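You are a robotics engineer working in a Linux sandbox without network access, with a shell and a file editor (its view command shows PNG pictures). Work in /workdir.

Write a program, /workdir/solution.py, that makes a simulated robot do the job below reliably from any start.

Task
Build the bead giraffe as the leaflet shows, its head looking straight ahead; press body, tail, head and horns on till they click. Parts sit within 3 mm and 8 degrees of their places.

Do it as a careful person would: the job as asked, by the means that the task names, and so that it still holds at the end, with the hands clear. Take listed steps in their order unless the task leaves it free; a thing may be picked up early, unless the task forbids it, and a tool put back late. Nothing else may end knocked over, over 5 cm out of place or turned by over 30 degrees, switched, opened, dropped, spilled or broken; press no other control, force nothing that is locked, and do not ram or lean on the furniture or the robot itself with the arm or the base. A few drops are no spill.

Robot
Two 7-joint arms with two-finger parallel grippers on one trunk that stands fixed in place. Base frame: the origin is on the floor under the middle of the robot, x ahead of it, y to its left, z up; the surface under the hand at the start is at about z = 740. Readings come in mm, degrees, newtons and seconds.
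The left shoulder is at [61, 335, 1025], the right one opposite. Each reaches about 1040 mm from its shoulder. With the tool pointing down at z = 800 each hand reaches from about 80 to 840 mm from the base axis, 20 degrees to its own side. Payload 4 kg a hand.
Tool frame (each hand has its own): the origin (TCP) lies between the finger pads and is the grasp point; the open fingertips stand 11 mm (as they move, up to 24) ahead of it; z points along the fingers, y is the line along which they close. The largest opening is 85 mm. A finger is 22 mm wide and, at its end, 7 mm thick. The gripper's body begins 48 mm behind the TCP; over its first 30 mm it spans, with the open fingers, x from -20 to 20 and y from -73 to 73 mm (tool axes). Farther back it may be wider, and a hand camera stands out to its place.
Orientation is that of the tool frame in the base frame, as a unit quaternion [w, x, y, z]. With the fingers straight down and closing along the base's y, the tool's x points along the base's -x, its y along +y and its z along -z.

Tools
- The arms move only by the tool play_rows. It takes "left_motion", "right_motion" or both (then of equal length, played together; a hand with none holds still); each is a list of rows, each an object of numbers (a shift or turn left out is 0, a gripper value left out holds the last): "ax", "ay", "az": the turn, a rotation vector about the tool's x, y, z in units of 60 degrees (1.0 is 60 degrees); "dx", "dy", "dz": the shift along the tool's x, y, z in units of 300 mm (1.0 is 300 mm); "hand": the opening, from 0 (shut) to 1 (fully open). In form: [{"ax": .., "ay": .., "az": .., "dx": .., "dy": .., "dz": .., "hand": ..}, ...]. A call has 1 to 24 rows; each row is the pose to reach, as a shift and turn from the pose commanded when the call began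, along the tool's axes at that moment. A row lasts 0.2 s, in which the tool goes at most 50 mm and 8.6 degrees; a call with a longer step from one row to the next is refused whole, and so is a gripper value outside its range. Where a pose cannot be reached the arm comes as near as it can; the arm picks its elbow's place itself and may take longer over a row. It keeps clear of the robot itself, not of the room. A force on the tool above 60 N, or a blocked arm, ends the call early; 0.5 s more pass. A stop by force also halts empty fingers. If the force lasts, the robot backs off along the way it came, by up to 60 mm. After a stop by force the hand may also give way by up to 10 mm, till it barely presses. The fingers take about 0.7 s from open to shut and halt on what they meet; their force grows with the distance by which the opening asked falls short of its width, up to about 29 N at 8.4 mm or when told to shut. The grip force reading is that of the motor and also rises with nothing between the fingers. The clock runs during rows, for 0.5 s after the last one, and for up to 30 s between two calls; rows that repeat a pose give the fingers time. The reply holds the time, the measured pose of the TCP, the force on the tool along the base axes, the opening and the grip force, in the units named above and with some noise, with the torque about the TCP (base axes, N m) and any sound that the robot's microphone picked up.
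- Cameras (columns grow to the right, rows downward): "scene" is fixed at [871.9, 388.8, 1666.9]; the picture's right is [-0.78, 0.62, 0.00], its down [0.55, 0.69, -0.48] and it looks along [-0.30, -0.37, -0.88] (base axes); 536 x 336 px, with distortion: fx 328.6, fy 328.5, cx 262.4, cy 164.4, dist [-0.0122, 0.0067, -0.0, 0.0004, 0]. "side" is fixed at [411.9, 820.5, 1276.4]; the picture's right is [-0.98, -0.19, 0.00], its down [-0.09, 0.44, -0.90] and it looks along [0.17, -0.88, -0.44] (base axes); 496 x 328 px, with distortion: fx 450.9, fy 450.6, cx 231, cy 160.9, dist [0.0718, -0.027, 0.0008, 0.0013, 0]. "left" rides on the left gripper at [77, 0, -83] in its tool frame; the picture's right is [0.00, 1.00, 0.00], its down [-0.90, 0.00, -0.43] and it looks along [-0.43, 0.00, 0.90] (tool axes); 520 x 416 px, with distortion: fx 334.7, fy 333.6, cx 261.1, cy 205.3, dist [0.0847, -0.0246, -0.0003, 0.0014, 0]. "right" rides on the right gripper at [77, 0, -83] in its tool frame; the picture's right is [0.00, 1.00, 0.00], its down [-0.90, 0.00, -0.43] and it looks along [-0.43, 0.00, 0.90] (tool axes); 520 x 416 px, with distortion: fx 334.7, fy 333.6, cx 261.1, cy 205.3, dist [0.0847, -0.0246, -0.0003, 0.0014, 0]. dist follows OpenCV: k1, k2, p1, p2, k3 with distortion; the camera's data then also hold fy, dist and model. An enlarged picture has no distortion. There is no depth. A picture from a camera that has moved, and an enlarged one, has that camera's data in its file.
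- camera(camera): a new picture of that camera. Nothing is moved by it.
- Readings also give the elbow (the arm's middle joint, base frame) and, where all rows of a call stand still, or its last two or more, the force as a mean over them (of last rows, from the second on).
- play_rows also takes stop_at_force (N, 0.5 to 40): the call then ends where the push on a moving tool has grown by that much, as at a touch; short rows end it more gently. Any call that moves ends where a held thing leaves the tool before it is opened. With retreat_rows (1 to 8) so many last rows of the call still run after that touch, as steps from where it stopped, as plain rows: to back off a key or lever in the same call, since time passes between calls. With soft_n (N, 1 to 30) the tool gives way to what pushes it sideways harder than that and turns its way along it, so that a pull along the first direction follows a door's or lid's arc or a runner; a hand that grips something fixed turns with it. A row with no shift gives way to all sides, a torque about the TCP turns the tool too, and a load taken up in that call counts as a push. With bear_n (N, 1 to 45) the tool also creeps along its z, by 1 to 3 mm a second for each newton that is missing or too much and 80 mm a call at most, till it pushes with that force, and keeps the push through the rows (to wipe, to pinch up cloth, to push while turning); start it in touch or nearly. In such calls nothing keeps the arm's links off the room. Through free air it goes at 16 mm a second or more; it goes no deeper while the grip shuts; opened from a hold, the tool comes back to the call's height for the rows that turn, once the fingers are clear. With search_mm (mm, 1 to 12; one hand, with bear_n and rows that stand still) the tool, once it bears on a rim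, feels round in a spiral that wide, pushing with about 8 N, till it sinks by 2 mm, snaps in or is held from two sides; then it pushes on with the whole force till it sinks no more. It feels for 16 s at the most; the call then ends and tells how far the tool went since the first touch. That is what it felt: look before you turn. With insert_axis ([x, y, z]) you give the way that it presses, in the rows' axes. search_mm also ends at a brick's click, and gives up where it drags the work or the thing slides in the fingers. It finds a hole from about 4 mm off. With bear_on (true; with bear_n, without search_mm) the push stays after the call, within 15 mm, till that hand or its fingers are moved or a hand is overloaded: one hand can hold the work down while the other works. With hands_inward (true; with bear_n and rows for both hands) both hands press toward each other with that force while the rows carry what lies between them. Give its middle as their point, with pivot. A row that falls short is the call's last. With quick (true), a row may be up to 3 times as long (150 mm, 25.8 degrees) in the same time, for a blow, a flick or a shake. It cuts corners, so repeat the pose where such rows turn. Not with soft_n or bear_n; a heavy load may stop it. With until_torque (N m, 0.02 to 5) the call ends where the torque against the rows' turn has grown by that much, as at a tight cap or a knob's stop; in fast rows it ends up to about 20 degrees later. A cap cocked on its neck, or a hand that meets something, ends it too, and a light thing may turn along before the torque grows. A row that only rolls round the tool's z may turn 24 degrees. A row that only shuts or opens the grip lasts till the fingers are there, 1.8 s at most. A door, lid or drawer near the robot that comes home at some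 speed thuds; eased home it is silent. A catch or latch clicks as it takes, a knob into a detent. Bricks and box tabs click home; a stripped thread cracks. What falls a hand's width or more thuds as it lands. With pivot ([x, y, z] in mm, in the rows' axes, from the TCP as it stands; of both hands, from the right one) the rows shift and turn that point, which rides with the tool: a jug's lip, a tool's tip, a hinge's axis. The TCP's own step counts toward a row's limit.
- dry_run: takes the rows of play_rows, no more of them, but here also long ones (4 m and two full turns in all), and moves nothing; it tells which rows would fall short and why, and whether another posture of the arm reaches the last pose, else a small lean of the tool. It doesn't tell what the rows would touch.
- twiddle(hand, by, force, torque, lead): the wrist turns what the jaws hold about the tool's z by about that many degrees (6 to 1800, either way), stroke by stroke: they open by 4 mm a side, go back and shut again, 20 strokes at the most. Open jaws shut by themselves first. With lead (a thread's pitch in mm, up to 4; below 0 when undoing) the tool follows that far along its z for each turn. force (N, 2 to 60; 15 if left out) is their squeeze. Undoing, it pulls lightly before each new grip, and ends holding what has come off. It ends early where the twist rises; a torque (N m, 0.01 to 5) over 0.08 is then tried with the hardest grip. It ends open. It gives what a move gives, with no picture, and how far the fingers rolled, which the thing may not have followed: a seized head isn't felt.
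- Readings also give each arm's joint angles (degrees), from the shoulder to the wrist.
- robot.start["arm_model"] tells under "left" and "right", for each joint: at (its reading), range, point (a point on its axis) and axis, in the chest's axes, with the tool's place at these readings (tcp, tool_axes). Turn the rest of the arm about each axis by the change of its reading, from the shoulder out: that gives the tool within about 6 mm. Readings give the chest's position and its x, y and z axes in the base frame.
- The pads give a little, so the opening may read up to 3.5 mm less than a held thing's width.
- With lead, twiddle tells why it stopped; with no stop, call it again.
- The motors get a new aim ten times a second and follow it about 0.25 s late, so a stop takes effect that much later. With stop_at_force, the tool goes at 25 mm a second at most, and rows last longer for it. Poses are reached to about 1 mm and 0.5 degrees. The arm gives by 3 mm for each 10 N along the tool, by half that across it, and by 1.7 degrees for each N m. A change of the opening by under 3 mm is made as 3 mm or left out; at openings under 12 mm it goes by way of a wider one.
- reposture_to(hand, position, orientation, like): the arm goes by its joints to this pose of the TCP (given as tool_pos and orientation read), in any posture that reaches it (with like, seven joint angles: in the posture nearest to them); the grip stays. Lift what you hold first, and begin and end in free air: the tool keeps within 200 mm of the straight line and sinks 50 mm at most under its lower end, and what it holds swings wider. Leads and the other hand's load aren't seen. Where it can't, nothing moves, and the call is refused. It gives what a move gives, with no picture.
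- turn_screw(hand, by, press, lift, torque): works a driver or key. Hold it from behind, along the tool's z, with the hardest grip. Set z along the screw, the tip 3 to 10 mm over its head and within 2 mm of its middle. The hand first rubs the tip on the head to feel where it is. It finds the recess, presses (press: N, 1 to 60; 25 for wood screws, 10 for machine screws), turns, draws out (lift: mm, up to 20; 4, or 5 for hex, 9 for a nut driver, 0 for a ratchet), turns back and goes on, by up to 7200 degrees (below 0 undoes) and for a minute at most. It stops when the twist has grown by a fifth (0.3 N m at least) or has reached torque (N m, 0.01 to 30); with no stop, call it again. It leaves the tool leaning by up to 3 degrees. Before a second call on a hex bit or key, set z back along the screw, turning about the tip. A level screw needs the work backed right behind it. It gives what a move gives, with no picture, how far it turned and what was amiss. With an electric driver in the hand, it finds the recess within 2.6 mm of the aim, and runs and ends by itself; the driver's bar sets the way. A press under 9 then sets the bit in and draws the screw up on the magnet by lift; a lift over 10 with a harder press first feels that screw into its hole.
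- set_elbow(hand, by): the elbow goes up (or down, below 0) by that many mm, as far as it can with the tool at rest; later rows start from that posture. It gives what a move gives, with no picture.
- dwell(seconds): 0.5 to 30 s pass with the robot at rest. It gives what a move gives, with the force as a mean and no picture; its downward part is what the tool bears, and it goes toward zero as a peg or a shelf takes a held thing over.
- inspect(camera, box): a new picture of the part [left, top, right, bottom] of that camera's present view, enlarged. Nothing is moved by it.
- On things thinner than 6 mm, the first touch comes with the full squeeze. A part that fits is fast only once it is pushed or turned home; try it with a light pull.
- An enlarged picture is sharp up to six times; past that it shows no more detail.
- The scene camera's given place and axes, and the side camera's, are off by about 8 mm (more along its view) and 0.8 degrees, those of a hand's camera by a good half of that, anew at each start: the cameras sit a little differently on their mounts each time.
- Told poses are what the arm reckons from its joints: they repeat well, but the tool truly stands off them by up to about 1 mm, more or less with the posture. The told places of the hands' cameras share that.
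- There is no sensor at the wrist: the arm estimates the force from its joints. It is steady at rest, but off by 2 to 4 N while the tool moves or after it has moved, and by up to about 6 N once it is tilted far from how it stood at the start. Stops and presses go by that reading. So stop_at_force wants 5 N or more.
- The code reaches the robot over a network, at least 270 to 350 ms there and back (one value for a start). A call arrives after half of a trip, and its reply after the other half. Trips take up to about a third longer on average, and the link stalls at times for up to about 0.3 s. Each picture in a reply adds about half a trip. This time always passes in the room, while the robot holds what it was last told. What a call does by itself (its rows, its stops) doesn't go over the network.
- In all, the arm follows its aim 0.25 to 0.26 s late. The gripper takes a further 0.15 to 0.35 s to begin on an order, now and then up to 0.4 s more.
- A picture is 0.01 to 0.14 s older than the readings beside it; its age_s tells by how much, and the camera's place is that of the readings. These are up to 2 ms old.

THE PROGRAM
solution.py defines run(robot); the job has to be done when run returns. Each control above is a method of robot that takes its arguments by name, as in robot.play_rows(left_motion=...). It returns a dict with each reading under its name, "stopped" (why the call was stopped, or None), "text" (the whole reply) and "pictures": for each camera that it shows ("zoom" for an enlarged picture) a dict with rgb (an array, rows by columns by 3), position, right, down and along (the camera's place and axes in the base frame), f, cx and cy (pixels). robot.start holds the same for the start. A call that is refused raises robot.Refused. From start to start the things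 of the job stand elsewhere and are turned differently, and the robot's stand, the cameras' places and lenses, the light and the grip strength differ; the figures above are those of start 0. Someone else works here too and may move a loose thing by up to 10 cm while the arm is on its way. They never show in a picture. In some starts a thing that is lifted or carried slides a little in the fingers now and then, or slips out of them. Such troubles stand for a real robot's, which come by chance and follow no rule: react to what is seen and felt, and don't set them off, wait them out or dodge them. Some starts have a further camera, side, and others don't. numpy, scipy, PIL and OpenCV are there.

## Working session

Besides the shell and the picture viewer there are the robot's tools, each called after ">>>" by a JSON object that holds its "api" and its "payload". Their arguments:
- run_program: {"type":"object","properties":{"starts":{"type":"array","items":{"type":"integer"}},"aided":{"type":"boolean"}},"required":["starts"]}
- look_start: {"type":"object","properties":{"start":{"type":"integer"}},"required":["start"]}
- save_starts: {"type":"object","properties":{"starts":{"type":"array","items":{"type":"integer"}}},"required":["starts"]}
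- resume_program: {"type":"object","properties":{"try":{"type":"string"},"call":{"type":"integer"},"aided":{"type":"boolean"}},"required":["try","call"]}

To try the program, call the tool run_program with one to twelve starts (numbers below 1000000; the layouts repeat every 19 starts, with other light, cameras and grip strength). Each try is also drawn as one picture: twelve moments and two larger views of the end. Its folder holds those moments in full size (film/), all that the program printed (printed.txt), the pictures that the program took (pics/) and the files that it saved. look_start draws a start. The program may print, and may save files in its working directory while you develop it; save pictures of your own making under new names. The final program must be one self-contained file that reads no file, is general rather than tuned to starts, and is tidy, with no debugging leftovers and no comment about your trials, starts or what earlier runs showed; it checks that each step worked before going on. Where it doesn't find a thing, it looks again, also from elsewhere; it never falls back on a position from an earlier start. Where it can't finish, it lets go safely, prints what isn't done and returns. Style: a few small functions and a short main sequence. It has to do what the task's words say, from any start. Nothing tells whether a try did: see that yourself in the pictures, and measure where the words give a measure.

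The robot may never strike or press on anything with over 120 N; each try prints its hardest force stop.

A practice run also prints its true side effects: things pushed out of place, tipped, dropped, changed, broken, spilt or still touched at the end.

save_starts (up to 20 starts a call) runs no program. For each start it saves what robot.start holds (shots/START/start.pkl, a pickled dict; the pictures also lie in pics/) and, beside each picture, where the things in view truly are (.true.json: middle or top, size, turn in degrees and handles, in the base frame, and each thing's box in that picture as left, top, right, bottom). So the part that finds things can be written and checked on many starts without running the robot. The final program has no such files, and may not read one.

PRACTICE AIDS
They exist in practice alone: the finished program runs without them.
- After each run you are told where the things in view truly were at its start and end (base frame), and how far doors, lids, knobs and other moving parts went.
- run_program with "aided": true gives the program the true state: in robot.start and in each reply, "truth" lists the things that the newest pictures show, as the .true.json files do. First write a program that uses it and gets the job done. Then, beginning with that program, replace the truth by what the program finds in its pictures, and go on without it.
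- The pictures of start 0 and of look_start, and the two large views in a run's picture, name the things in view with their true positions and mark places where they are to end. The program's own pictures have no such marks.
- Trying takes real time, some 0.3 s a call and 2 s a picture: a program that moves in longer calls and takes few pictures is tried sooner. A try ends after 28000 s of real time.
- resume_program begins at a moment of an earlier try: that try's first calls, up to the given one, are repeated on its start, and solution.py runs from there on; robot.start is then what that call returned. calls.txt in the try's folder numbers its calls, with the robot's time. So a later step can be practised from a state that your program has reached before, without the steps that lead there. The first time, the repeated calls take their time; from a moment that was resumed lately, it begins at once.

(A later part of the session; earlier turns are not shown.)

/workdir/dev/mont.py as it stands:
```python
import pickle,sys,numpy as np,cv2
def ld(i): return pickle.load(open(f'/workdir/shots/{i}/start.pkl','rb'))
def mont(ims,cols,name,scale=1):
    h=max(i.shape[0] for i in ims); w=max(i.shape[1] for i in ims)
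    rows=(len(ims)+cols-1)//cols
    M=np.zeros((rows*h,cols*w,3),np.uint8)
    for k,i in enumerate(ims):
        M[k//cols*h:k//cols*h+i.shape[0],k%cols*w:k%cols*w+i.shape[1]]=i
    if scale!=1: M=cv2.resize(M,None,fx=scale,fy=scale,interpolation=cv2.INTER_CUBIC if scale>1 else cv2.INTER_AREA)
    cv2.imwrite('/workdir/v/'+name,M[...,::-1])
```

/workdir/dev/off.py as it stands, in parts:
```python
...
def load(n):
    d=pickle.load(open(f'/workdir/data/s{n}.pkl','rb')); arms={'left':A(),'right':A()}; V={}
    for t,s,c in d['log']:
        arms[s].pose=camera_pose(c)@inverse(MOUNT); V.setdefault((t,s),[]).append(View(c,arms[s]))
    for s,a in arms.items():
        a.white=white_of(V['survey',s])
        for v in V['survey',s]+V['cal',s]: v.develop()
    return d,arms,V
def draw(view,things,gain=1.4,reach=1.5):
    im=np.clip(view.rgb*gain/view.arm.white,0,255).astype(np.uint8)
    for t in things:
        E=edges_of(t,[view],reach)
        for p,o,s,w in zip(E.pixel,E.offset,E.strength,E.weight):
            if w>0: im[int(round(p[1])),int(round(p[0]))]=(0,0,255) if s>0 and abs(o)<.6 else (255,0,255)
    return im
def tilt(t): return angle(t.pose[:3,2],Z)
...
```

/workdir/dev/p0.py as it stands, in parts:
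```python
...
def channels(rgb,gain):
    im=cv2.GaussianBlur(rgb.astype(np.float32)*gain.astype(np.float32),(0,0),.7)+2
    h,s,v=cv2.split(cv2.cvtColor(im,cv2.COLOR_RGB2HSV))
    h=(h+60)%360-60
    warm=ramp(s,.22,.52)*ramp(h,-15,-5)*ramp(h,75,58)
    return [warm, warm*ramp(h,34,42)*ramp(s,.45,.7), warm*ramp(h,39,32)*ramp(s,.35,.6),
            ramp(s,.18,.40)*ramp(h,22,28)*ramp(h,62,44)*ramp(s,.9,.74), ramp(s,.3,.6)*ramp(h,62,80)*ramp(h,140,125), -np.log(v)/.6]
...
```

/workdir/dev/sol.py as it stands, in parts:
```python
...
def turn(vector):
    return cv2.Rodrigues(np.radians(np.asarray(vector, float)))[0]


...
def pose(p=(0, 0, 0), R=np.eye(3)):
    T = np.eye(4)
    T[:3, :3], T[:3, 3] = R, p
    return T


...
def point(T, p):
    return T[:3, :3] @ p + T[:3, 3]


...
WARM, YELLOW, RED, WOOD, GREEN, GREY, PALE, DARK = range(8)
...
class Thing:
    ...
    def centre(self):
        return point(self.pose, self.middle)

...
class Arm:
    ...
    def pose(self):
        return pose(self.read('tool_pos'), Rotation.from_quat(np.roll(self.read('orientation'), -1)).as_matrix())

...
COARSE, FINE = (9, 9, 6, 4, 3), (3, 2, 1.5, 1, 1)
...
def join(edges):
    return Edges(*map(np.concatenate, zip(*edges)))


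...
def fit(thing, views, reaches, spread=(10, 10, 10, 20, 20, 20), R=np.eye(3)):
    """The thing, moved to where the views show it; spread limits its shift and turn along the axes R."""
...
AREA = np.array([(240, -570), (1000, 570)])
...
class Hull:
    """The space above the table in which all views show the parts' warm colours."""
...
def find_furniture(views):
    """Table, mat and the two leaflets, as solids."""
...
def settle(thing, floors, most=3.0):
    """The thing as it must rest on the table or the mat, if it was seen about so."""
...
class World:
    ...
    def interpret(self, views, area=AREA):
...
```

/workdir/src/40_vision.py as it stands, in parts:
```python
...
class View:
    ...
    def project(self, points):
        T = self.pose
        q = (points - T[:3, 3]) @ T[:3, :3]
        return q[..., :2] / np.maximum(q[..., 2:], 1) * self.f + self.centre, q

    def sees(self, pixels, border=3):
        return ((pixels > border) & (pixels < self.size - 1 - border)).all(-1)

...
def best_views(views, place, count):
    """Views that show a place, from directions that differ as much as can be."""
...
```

```bash
cd /workdir/dev; cat >> off.py <<'EOF'
def world(n):
    d,arms,V=load(n); S=V['survey','left']+V['survey','right']
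    for s,c in pickle.load(open(f'/workdir/data/c{n}.pkl','rb')).items(): arms[s].correction=c
    w=World(); w.furniture=find_furniture(S)
    T=[t for t in d['start']['truth'] if 'base' in t['name']][0]
    w.base=settle(fit(Thing('base',pose(np.array(T['centre'])-47*Z,turn(T['yaw']*Z))),V['cal','right'],(4,4,*FINE)),w.furniture)
    return d,arms,V,S,w
def check(n,d,w):
    nb=0; left=list(w.loose); out=[]; errs=[]
    for t in d['start']['truth']:
        k=t['name'].split()[0 if 'bead' in t['name'] else 1]
        if k=='base': continue
        if k=='neck': k=['orange','yellow'][nb%2]; nb+=1
        c=lambda x: point(x.pose,[0,0,72.5]) if x.kind=='body' and tilt(x)<10 else x.centre
        if k=='body': m=[x for x in left if x.kind==k]
        else: m=[x for x in left if x.kind==k and np.linalg.norm(x.centre-t['centre'])<6]
        if not m: out.append(f"MISSING {k} {t['centre']} {t['tilt']}"); continue
        x=m[0]; left.remove(x); ti=tilt(x); ti=min(ti,180-ti)
        if k!='body': errs.append(np.linalg.norm(x.centre-t['centre']))
        if abs(ti-min(t['tilt'],180-t['tilt']))>4 or x.score<.6: out.append(f"{k} tilt {ti:.0f}/{t['tilt']} s{x.score:.2f}")
    print(n,'err max %.1f mean %.1f'%(max(errs),np.mean(errs)),out,'|',' '.join(f"{x.kind}({x.score:.2f},{tilt(x):.0f})"+('' if x.kind in('head','horn','tail','block') else str(x.centre.round())) for x in left))
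EOF
cat > o4.py <<'EOF'
from off import *
import sol
for n in map(int,sys.argv[1:]):
    d,arms,V,S,w=world(n); t=time.time(); sol.DEBUG=len(sys.argv)==2
    w.interpret(S); print('t%.0f'%(time.time()-t),end=' '); check(n,d,w)
    pickle.dump((w.furniture,w.base,w.loose),open(f'/workdir/data/w{n}.pkl','wb'))
EOF
python3 o4.py 0
```

```text
('body', array([726., -24., 762.]), np.float64(0.16))
('block', array([ 570., -301.,  754.]), np.float64(0.54))
('head', array([ 694., -149.,  760.]), np.float64(0.5))
('yellow', array([693., -47., 742.]), np.float64(0.22))
('leg', array([685., -28., 759.]), np.float64(0.16))
('leg', array([771., -32., 775.]), np.float64(0.22))
('leg', array([704., -46., 748.]), np.float64(0.25))
('leg', array([714., -44., 748.]), np.float64(0.19))
('leg', array([769., -17., 787.]), np.float64(0.25))
('leg', array([574., 546., 775.]), np.float64(0.29))
('leg', array([576., 544., 779.]), np.float64(0.28))
('leg', array([412., 547., 774.]), np.float64(0.24))
('leg', array([704., -46., 748.]), np.float64(0.22))
('horn', array([733., -14., 743.]), np.float64(0.15))
('leg', array([771., -32., 775.]), np.float64(0.22))
('tail', array([689., -24., 770.]), np.float64(0.13))
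('leg', array([701., -60., 776.]), np.float64(0.21))
('orange', array([451.,  20., 750.]), np.float64(0.74))
('yellow', array([ 384., -177.,  748.]), np.float64(0.81))
('orange', array([379.,  -2., 747.]), np.float64(0.77))
('orange', array([ 598., -169.,  754.]), np.float64(0.69))
('yellow', array([ 517., -293.,  785.]), np.float64(0.06))
('leg', array([771., -32., 776.]), np.float64(0.22))
('horn', array([709.,  -5., 761.]), np.float64(0.15))
('yellow', array([ 691., -263.,  755.]), np.float64(0.77))
('tail', array([ 578., -298.,  778.]), np.float64(0.0))
None
('tail', array([ 687., -187.,  769.]), np.float64(0.03))
('yellow', array([692., -50., 751.]), np.float64(0.2))
('leg', array([752., -16., 790.]), np.float64(0.23))
('leg', array([771., -32., 775.]), np.float64(0.22))
('orange', array([ 700., -131.,  784.]), np.float64(0.06))
('tail', array([ 680., -372.,  751.]), np.float64(0.62))
('yellow', array([ 446., -128.,  748.]), np.float64(0.68))
('yellow', array([688., -49., 752.]), np.float64(0.17))
('yellow', array([718., -41., 798.]), np.float64(0.28))
('leg', array([687., -39., 759.]), np.float64(0.18))
('leg', array([609., 158., 769.]), np.float64(0.65))
('leg', array([646., 171., 769.]), np.float64(0.65))
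('leg', array([413., 548., 772.]), np.float64(0.24))
('leg', array([642.,  53., 768.]), np.float64(0.67))
('leg', array([627.,   2., 768.]), np.float64(0.64))
('leg', array([607., 544., 779.]), np.float64(0.27))
('leg', array([ 558., -276.,  806.]), np.float64(0.02))
('hoof', array([ 496., -145.,  754.]), np.float64(0.49))
('leg', array([574., 545., 778.]), np.float64(0.3))
('hoof', array([ 509., -299.,  780.]), np.float64(0.09))
('leg', array([572., 547., 773.]), np.float64(0.28))
('leg', array([415., 549., 771.]), np.float64(0.24))
('orange', array([693., -16., 762.]), np.float64(0.17))
('horn', array([742., -23., 780.]), np.float64(0.16))
('yellow', array([735., -36., 751.]), np.float64(0.15))
('horn', array([748., -11., 754.]), np.float64(0.16))
('leg', array([734.,  -2., 767.]), np.float64(0.19))
('yellow', array([706., -26., 788.]), np.float64(0.2))
('horn', array([756., -35., 792.]), np.float64(0.24))
('hoof', array([396., 123., 748.]), np.float64(0.49))
('leg', array([687., -37., 754.]), np.float64(0.18))
('horn', array([748.,  -8., 780.]), np.float64(0.19))
('hoof', array([562., 106., 753.]), np.float64(0.67))
('hoof', array([293., 116., 743.]), np.float64(0.71))
('horn', array([733., -29., 791.]), np.float64(0.21))
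('yellow', array([689., -49., 792.]), np.float64(0.21))
('leg', array([754., -34., 751.]), np.float64(0.18))
('horn', array([721., -42., 792.]), np.float64(0.26))
('leg', array([687., -37., 756.]), np.float64(0.18))
('yellow', array([704., -40., 742.]), np.float64(0.13))
('tail', array([ 625., -295.,  772.]), np.float64(0.02))
('horn', array([714., -31., 774.]), np.float64(0.18))
('leg', array([813.,  59., 785.]), np.float64(0.42))
('horn', array([ 573., -407.,  748.]), np.float64(0.54))
('leg', array([709.,  -8., 767.]), np.float64(0.18))
('yellow', array([293., 119., 758.]), np.float64(0.02))
('yellow', array([292., 119., 754.]), np.float64(0.03))
('leg', array([756., -47., 776.]), np.float64(0.27))
('horn', array([548., 552., 757.]), np.float64(0.12))
('leg', array([424., 556., 756.]), np.float64(0.26))
('leg', array([615., 546., 776.]), np.float64(0.25))
('yellow', array([614., 548., 769.]), np.float64(0.2))
('yellow', array([763.,  -9., 759.]), np.float64(0.19))
('hoof', array([ 664., -147.,  810.]), np.float64(0.11))
('yellow', array([702., -47., 754.]), np.float64(0.16))
('horn', array([735., -37., 771.]), np.float64(0.14))
('yellow', array([769., -10., 769.]), np.float64(0.18))
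('orange', array([ 592., -276.,  771.]), np.float64(0.16))
('horn', array([ 505., -285.,  771.]), np.float64(0.2))
('orange', array([ 531., -276.,  771.]), np.float64(0.17))
('horn', array([ 566., -283.,  749.]), np.float64(0.16))
('leg', array([ 589., -292.,  746.]), np.float64(0.04))
('horn', array([708., -17., 782.]), np.float64(0.17))
('leg', array([685., -46., 765.]), np.float64(0.12))
('orange', array([ 599., -168.,  758.]), np.float64(0.07))
('horn', array([ 533., -283.,  749.]), np.float64(0.17))
('horn', array([ 495., -291.,  753.]), np.float64(0.57))
('orange', array([ 681., -147.,  773.]), np.float64(0.02))
('horn', array([801., 314., 767.]), np.float64(0.38))
('hoof', array([ 443., -137.,  764.]), np.float64(0.04))
('horn', array([416., 545., 771.]), np.float64(0.13))
('yellow', array([575., 555., 764.]), np.float64(0.16))
('leg', array([424., 538., 798.]), np.float64(0.11))
('horn', array([685.,   9., 773.]), np.float64(0.15))
('horn', array([816.,  82., 784.]), np.float64(0.38))
('leg', array([756., -47., 776.]), np.float64(0.27))
('hoof', array([ 549., -286.,  751.]), np.float64(0.18))
('hoof', array([ 551., -283.,  757.]), np.float64(0.17))
('yellow', array([770., -29., 790.]), np.float64(0.27))
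('yellow', array([815.,  30., 778.]), np.float64(0.36))
('horn', array([673.,  -4., 788.]), np.float64(0.18))
('horn', array([740.,   5., 769.]), np.float64(0.14))
('hoof', array([ 599., -276.,  772.]), np.float64(0.12))
('orange', array([ 587., -287.,  754.]), np.float64(0.15))
('hoof', array([ 692., -260.,  755.]), np.float64(0.06))
('horn', array([573., 545., 771.]), np.float64(0.13))
('horn', array([757., -12., 772.]), np.float64(0.19))
('yellow', array([769., -27., 753.]), np.float64(0.15))
('horn', array([587., 537., 788.]), np.float64(0.16))
('leg', array([812., 204., 787.]), np.float64(0.31))
('horn', array([588., 538., 786.]), np.float64(0.15))
('horn', array([714., -44., 770.]), np.float64(0.12))
('horn', array([733., -13., 758.]), np.float64(0.18))
('horn', array([550., 551., 758.]), np.float64(0.12))
None
('orange', array([ 700., -131.,  784.]), np.float64(0.06))
('tail', array([720.,  -2., 780.]), np.float64(0.14))
('leg', array([726.,  -2., 791.]), np.float64(0.15))
('hoof', array([ 386., -169.,  764.]), np.float64(0.03))
None
('hoof', array([ 549., -288.,  750.]), np.float64(0.15))
('hoof', array([586., 546., 780.]), np.float64(0.15))
('tail', array([561., 106., 755.]), np.float64(0.04))
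('horn', array([552., 549., 764.]), np.float64(0.13))
('horn', array([ 622., -283.,  750.]), np.float64(0.15))
('horn', array([389., 550., 761.]), np.float64(0.14))
('orange', array([ 591., -276.,  772.]), np.float64(0.16))
('horn', array([389., 550., 761.]), np.float64(0.14))
('horn', array([711., -21., 757.]), np.float64(0.2))
('yellow', array([394., 124., 753.]), np.float64(0.05))
('leg', array([ 512., -288.,  778.]), np.float64(0.01))
('horn', array([ 587., -274.,  765.]), np.float64(0.11))
('horn', array([671., -22., 762.]), np.float64(0.09))
None
('horn', array([741.,   3., 764.]), np.float64(0.12))
('horn', array([ 809., -260.,  779.]), np.float64(0.23))
('leg', array([724., -40., 747.]), np.float64(0.21))
('horn', array([681.,  19., 769.]), np.float64(0.16))
('tail', array([ 812., -366.,  795.]), np.float64(0.18))
('horn', array([401., 546., 770.]), np.float64(0.12))
('horn', array([698.,  -8., 769.]), np.float64(0.17))
('yellow', array([763., -10., 758.]), np.float64(0.18))
('horn', array([451.,  20., 761.]), np.float64(0.03))
('horn', array([ 573., -407.,  748.]), np.float64(0.01))
('yellow', array([ 670., -371.,  771.]), np.float64(0.04))
('hoof', array([ 671., -162.,  771.]), np.float64(0.06))
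('hoof', array([ 514., -313.,  755.]), np.float64(0.01))
('hoof', array([ 496., -145.,  755.]), np.float64(0.04))
('horn', array([672.,  59., 769.]), np.float64(0.22))
('horn', array([810., 215., 784.]), np.float64(0.29))
('horn', array([527., 107., 853.]), np.float64(0.05))
('horn', array([ 630., -283.,  750.]), np.float64(0.17))
('horn', array([ 525., -313.,  765.]), np.float64(0.0))
('hoof', array([ 660., -157.,  810.]), np.float64(0.07))
('horn', array([762., -12., 794.]), np.float64(0.16))
('horn', array([784., -23., 757.]), np.float64(0.13))
('leg', array([ 816., -338.,  795.]), np.float64(0.05))
('hoof', array([ 496., -145.,  754.]), np.float64(0.01))
('horn', array([673.,  55., 774.]), np.float64(0.18))
('orange', array([ 585., -288.,  752.]), np.float64(0.12))
('horn', array([384.,  -2., 759.]), np.float64(0.01))
None
None
None
None
None
None
None
None
None
None
None
None
None
None
None
None
None
('horn', array([730., -57., 739.]), np.float64(0.13))
('hoof', array([696., -50., 791.]), np.float64(0.12))
None
('yellow', array([391., 120., 759.]), np.float64(0.04))
None
('horn', array([680.,  25., 766.]), np.float64(0.16))
('yellow', array([ 669., -368.,  775.]), np.float64(0.07))
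None
None
None
None
None
None
None
None
None
None
None
None
None
None
('horn', array([ 809., -288.,  771.]), np.float64(0.29))
None
None
None
('leg', array([ 799., -221.,  792.]), np.float64(0.08))
('orange', array([687.,  -9., 776.]), np.float64(0.18))
('horn', array([754., -16., 764.]), np.float64(0.17))
('leg', array([814., -95., 787.]), np.float64(0.11))
('leg', array([680., -29., 778.]), np.float64(0.16))
None
('yellow', array([ 669., -368.,  775.]), np.float64(0.07))
None
('leg', array([ 558., -405.,  775.]), np.float64(0.06))
('horn', array([756., -13., 771.]), np.float64(0.19))
('leg', array([702., -60., 776.]), np.float64(0.12))
None
('leg', array([ 807., -356.,  783.]), np.float64(0.02))
None
None
None
None
('leg', array([683., -28., 774.]), np.float64(0.15))
('yellow', array([ 680., -129.,  775.]), np.float64(0.11))
('leg', array([757., -47., 776.]), np.float64(0.25))
('tail', array([ 446., -118.,  755.]), np.float64(0.02))
('horn', array([ 506., -285.,  772.]), np.float64(0.05))
('leg', array([771., -32., 776.]), np.float64(0.21))
None
('hoof', array([ 669., -162.,  774.]), np.float64(0.06))
None
None
('horn', array([627.,  30., 792.]), np.float64(0.0))
('hoof', array([ 625., -287.,  757.]), np.float64(0.08))
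('horn', array([778., -22., 723.]), np.float64(0.17))
('horn', array([ 604., -274.,  765.]), np.float64(0.11))
('hoof', array([ 512., -288.,  750.]), np.float64(0.13))
('leg', array([ 556., -312.,  803.]), np.float64(0.05))
('horn', array([681., -14., 767.]), np.float64(0.11))
None
('horn', array([735., -18., 772.]), np.float64(0.19))
('horn', array([ 808., -288.,  771.]), np.float64(0.28))
None
('tail', array([681., -29., 797.]), np.float64(0.15))
None
('tail', array([ 812., -309.,  783.]), np.float64(0.14))
None
None
('horn', array([614., 169., 785.]), np.float64(0.08))
('horn', array([677., -11., 771.]), np.float64(0.17))
('horn', array([734., -19., 770.]), np.float64(0.19))
('orange', array([ 673., -163.,  773.]), np.float64(0.03))
('leg', array([ 653., -372.,  786.]), np.float64(0.08))
None
('yellow', array([680., -28., 778.]), np.float64(0.15))
None
None
None
None
None
None
('yellow', array([739.,   1., 765.]), np.float64(0.13))
None
('horn', array([758., -33., 770.]), np.float64(0.15))
None
None
('horn', array([742., -35., 750.]), np.float64(0.15))
None
None
None
None
None
None
('hoof', array([ 558., -402.,  774.]), np.float64(0.05))
('yellow', array([696., -59., 779.]), np.float64(0.19))
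('leg', array([ 427., -124.,  774.]), np.float64(0.02))
None
('horn', array([754.,  -4., 748.]), np.float64(0.16))
('leg', array([290., 120., 768.]), np.float64(0.11))
('leg', array([571., 541., 786.]), np.float64(0.3))
None
('horn', array([678.,  27., 777.]), np.float64(0.17))
None
None
None
None
None
None
('hoof', array([ 671., -163.,  770.]), np.float64(0.06))
None
None
None
('tail', array([ 823., -205.,  787.]), np.float64(0.19))
None
('yellow', array([769., -43., 775.]), np.float64(0.2))
('horn', array([734., -20., 766.]), np.float64(0.2))
('horn', array([709., -19., 739.]), np.float64(0.18))
('horn', array([ 491., -300.,  752.]), np.float64(0.03))
('horn', array([801., 313., 767.]), np.float64(0.38))
('horn', array([687., -28., 792.]), np.float64(0.3))
None
('horn', array([441., 550., 762.]), np.float64(0.13))
('horn', array([436., 554., 753.]), np.float64(0.13))
('horn', array([739., -61., 761.]), np.float64(0.11))
('leg', array([ 805., -390.,  791.]), np.float64(0.03))
None
('yellow', array([551., 546., 774.]), np.float64(0.17))
('orange', array([ 694., -124.,  751.]), np.float64(0.04))
('yellow', array([618., 558., 759.]), np.float64(0.16))
None
None
None
None
('tail', array([544., 541., 781.]), np.float64(0.17))
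('horn', array([700., -48., 796.]), np.float64(0.22))
('horn', array([401., 538., 786.]), np.float64(0.13))
None
('horn', array([ 654., -376.,  866.]), np.float64(0.01))
None
None
('horn', array([588., 536., 789.]), np.float64(0.17))
('hoof', array([735., -39., 787.]), np.float64(0.16))
('horn', array([748., -13., 758.]), np.float64(0.13))
t192 0 err max 4.9 mean 1.3 ['hoof tilt 13/0 s0.49', 'hoof tilt 90/0 s0.49', 'MISSING body [713.0, 21.0, 773.0] 90'] | block(0.54,6) head(0.50,0) tail(0.62,79) leg(0.42,137)[813.  59. 785.] horn(0.54,86) horn(0.57,88)
```

```bash
cd /workdir/dev; cat > o5.py <<'EOF'
from off import *
d,arms,V,S,w=world(0); _,_,L=pickle.load(open('/workdir/data/w0.pkl','rb'))
h=Hull(S,AREA); ims=[cv2.resize(cv2.cvtColor((255*h.filled[::-1,::-1,k]).astype(np.uint8),cv2.COLOR_GRAY2RGB),(520,346)) for k in(2,8,17)]
for p in [(396,123,748),(573,-407,748),(713,21,773)]:
    for v in best_views(S,np.array(p,float),3)[:2]:
        im=draw(v,L); u=v.project(np.array(p,float))[0].astype(int); r=60 if p[0]<700 else 130
        ims.append(cv2.resize(cv2.getRectSubPix(im,(int(r*2.5),r*2),tuple(map(float,u))),(520,416),interpolation=cv2.INTER_NEAREST))
mont(ims,3,'a.png')
EOF
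python3 o5.py
```

```text
(no output)
```

View /workdir/v/a.png

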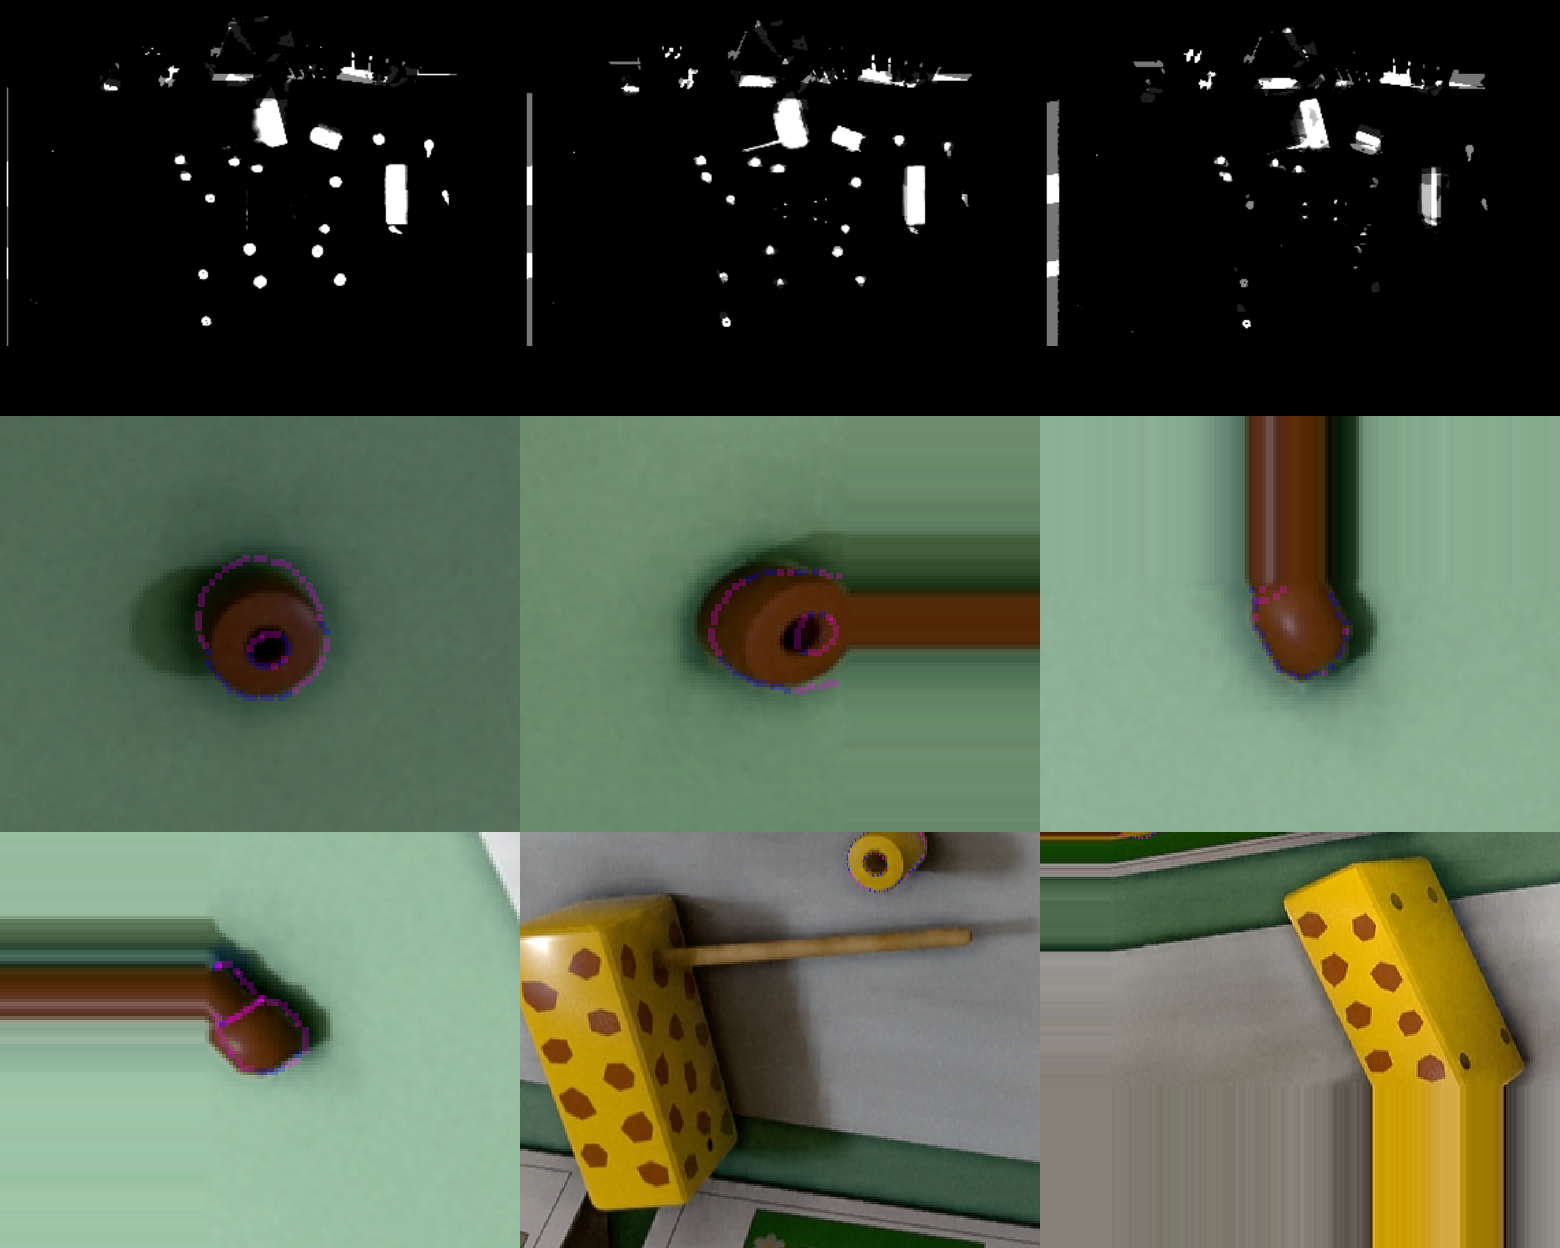

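```bash
cd /workdir/dev; cat > o5.py <<'EOF'
from off import *
ims=[]
for n,p in [(0,(396,123,748)),(0,(495,-144,754)),(11,(493,197,750)),(16,(451,129,751))]:
    d,arms,V,S,w=world(n); p=np.array(p,float)
    for v in [v for v in S if v.sees(v.project(p)[0],35)][:4:2]:
        u=v.project(p)[0]
        for im in [np.clip(v.rgb*2.5/v.arm.white,0,255).astype(np.uint8)]+[cv2.cvtColor(v.channels[c],cv2.COLOR_GRAY2RGB) for c in (RED,DARK)]:
            ims.append(cv2.resize(cv2.getRectSubPix(im,(70,70),tuple(map(float,u))),(210,210),interpolation=cv2.INTER_NEAREST))
mont(ims,6,'a.png')
EOF
python3 o5.py
```

```text
(no output)
```

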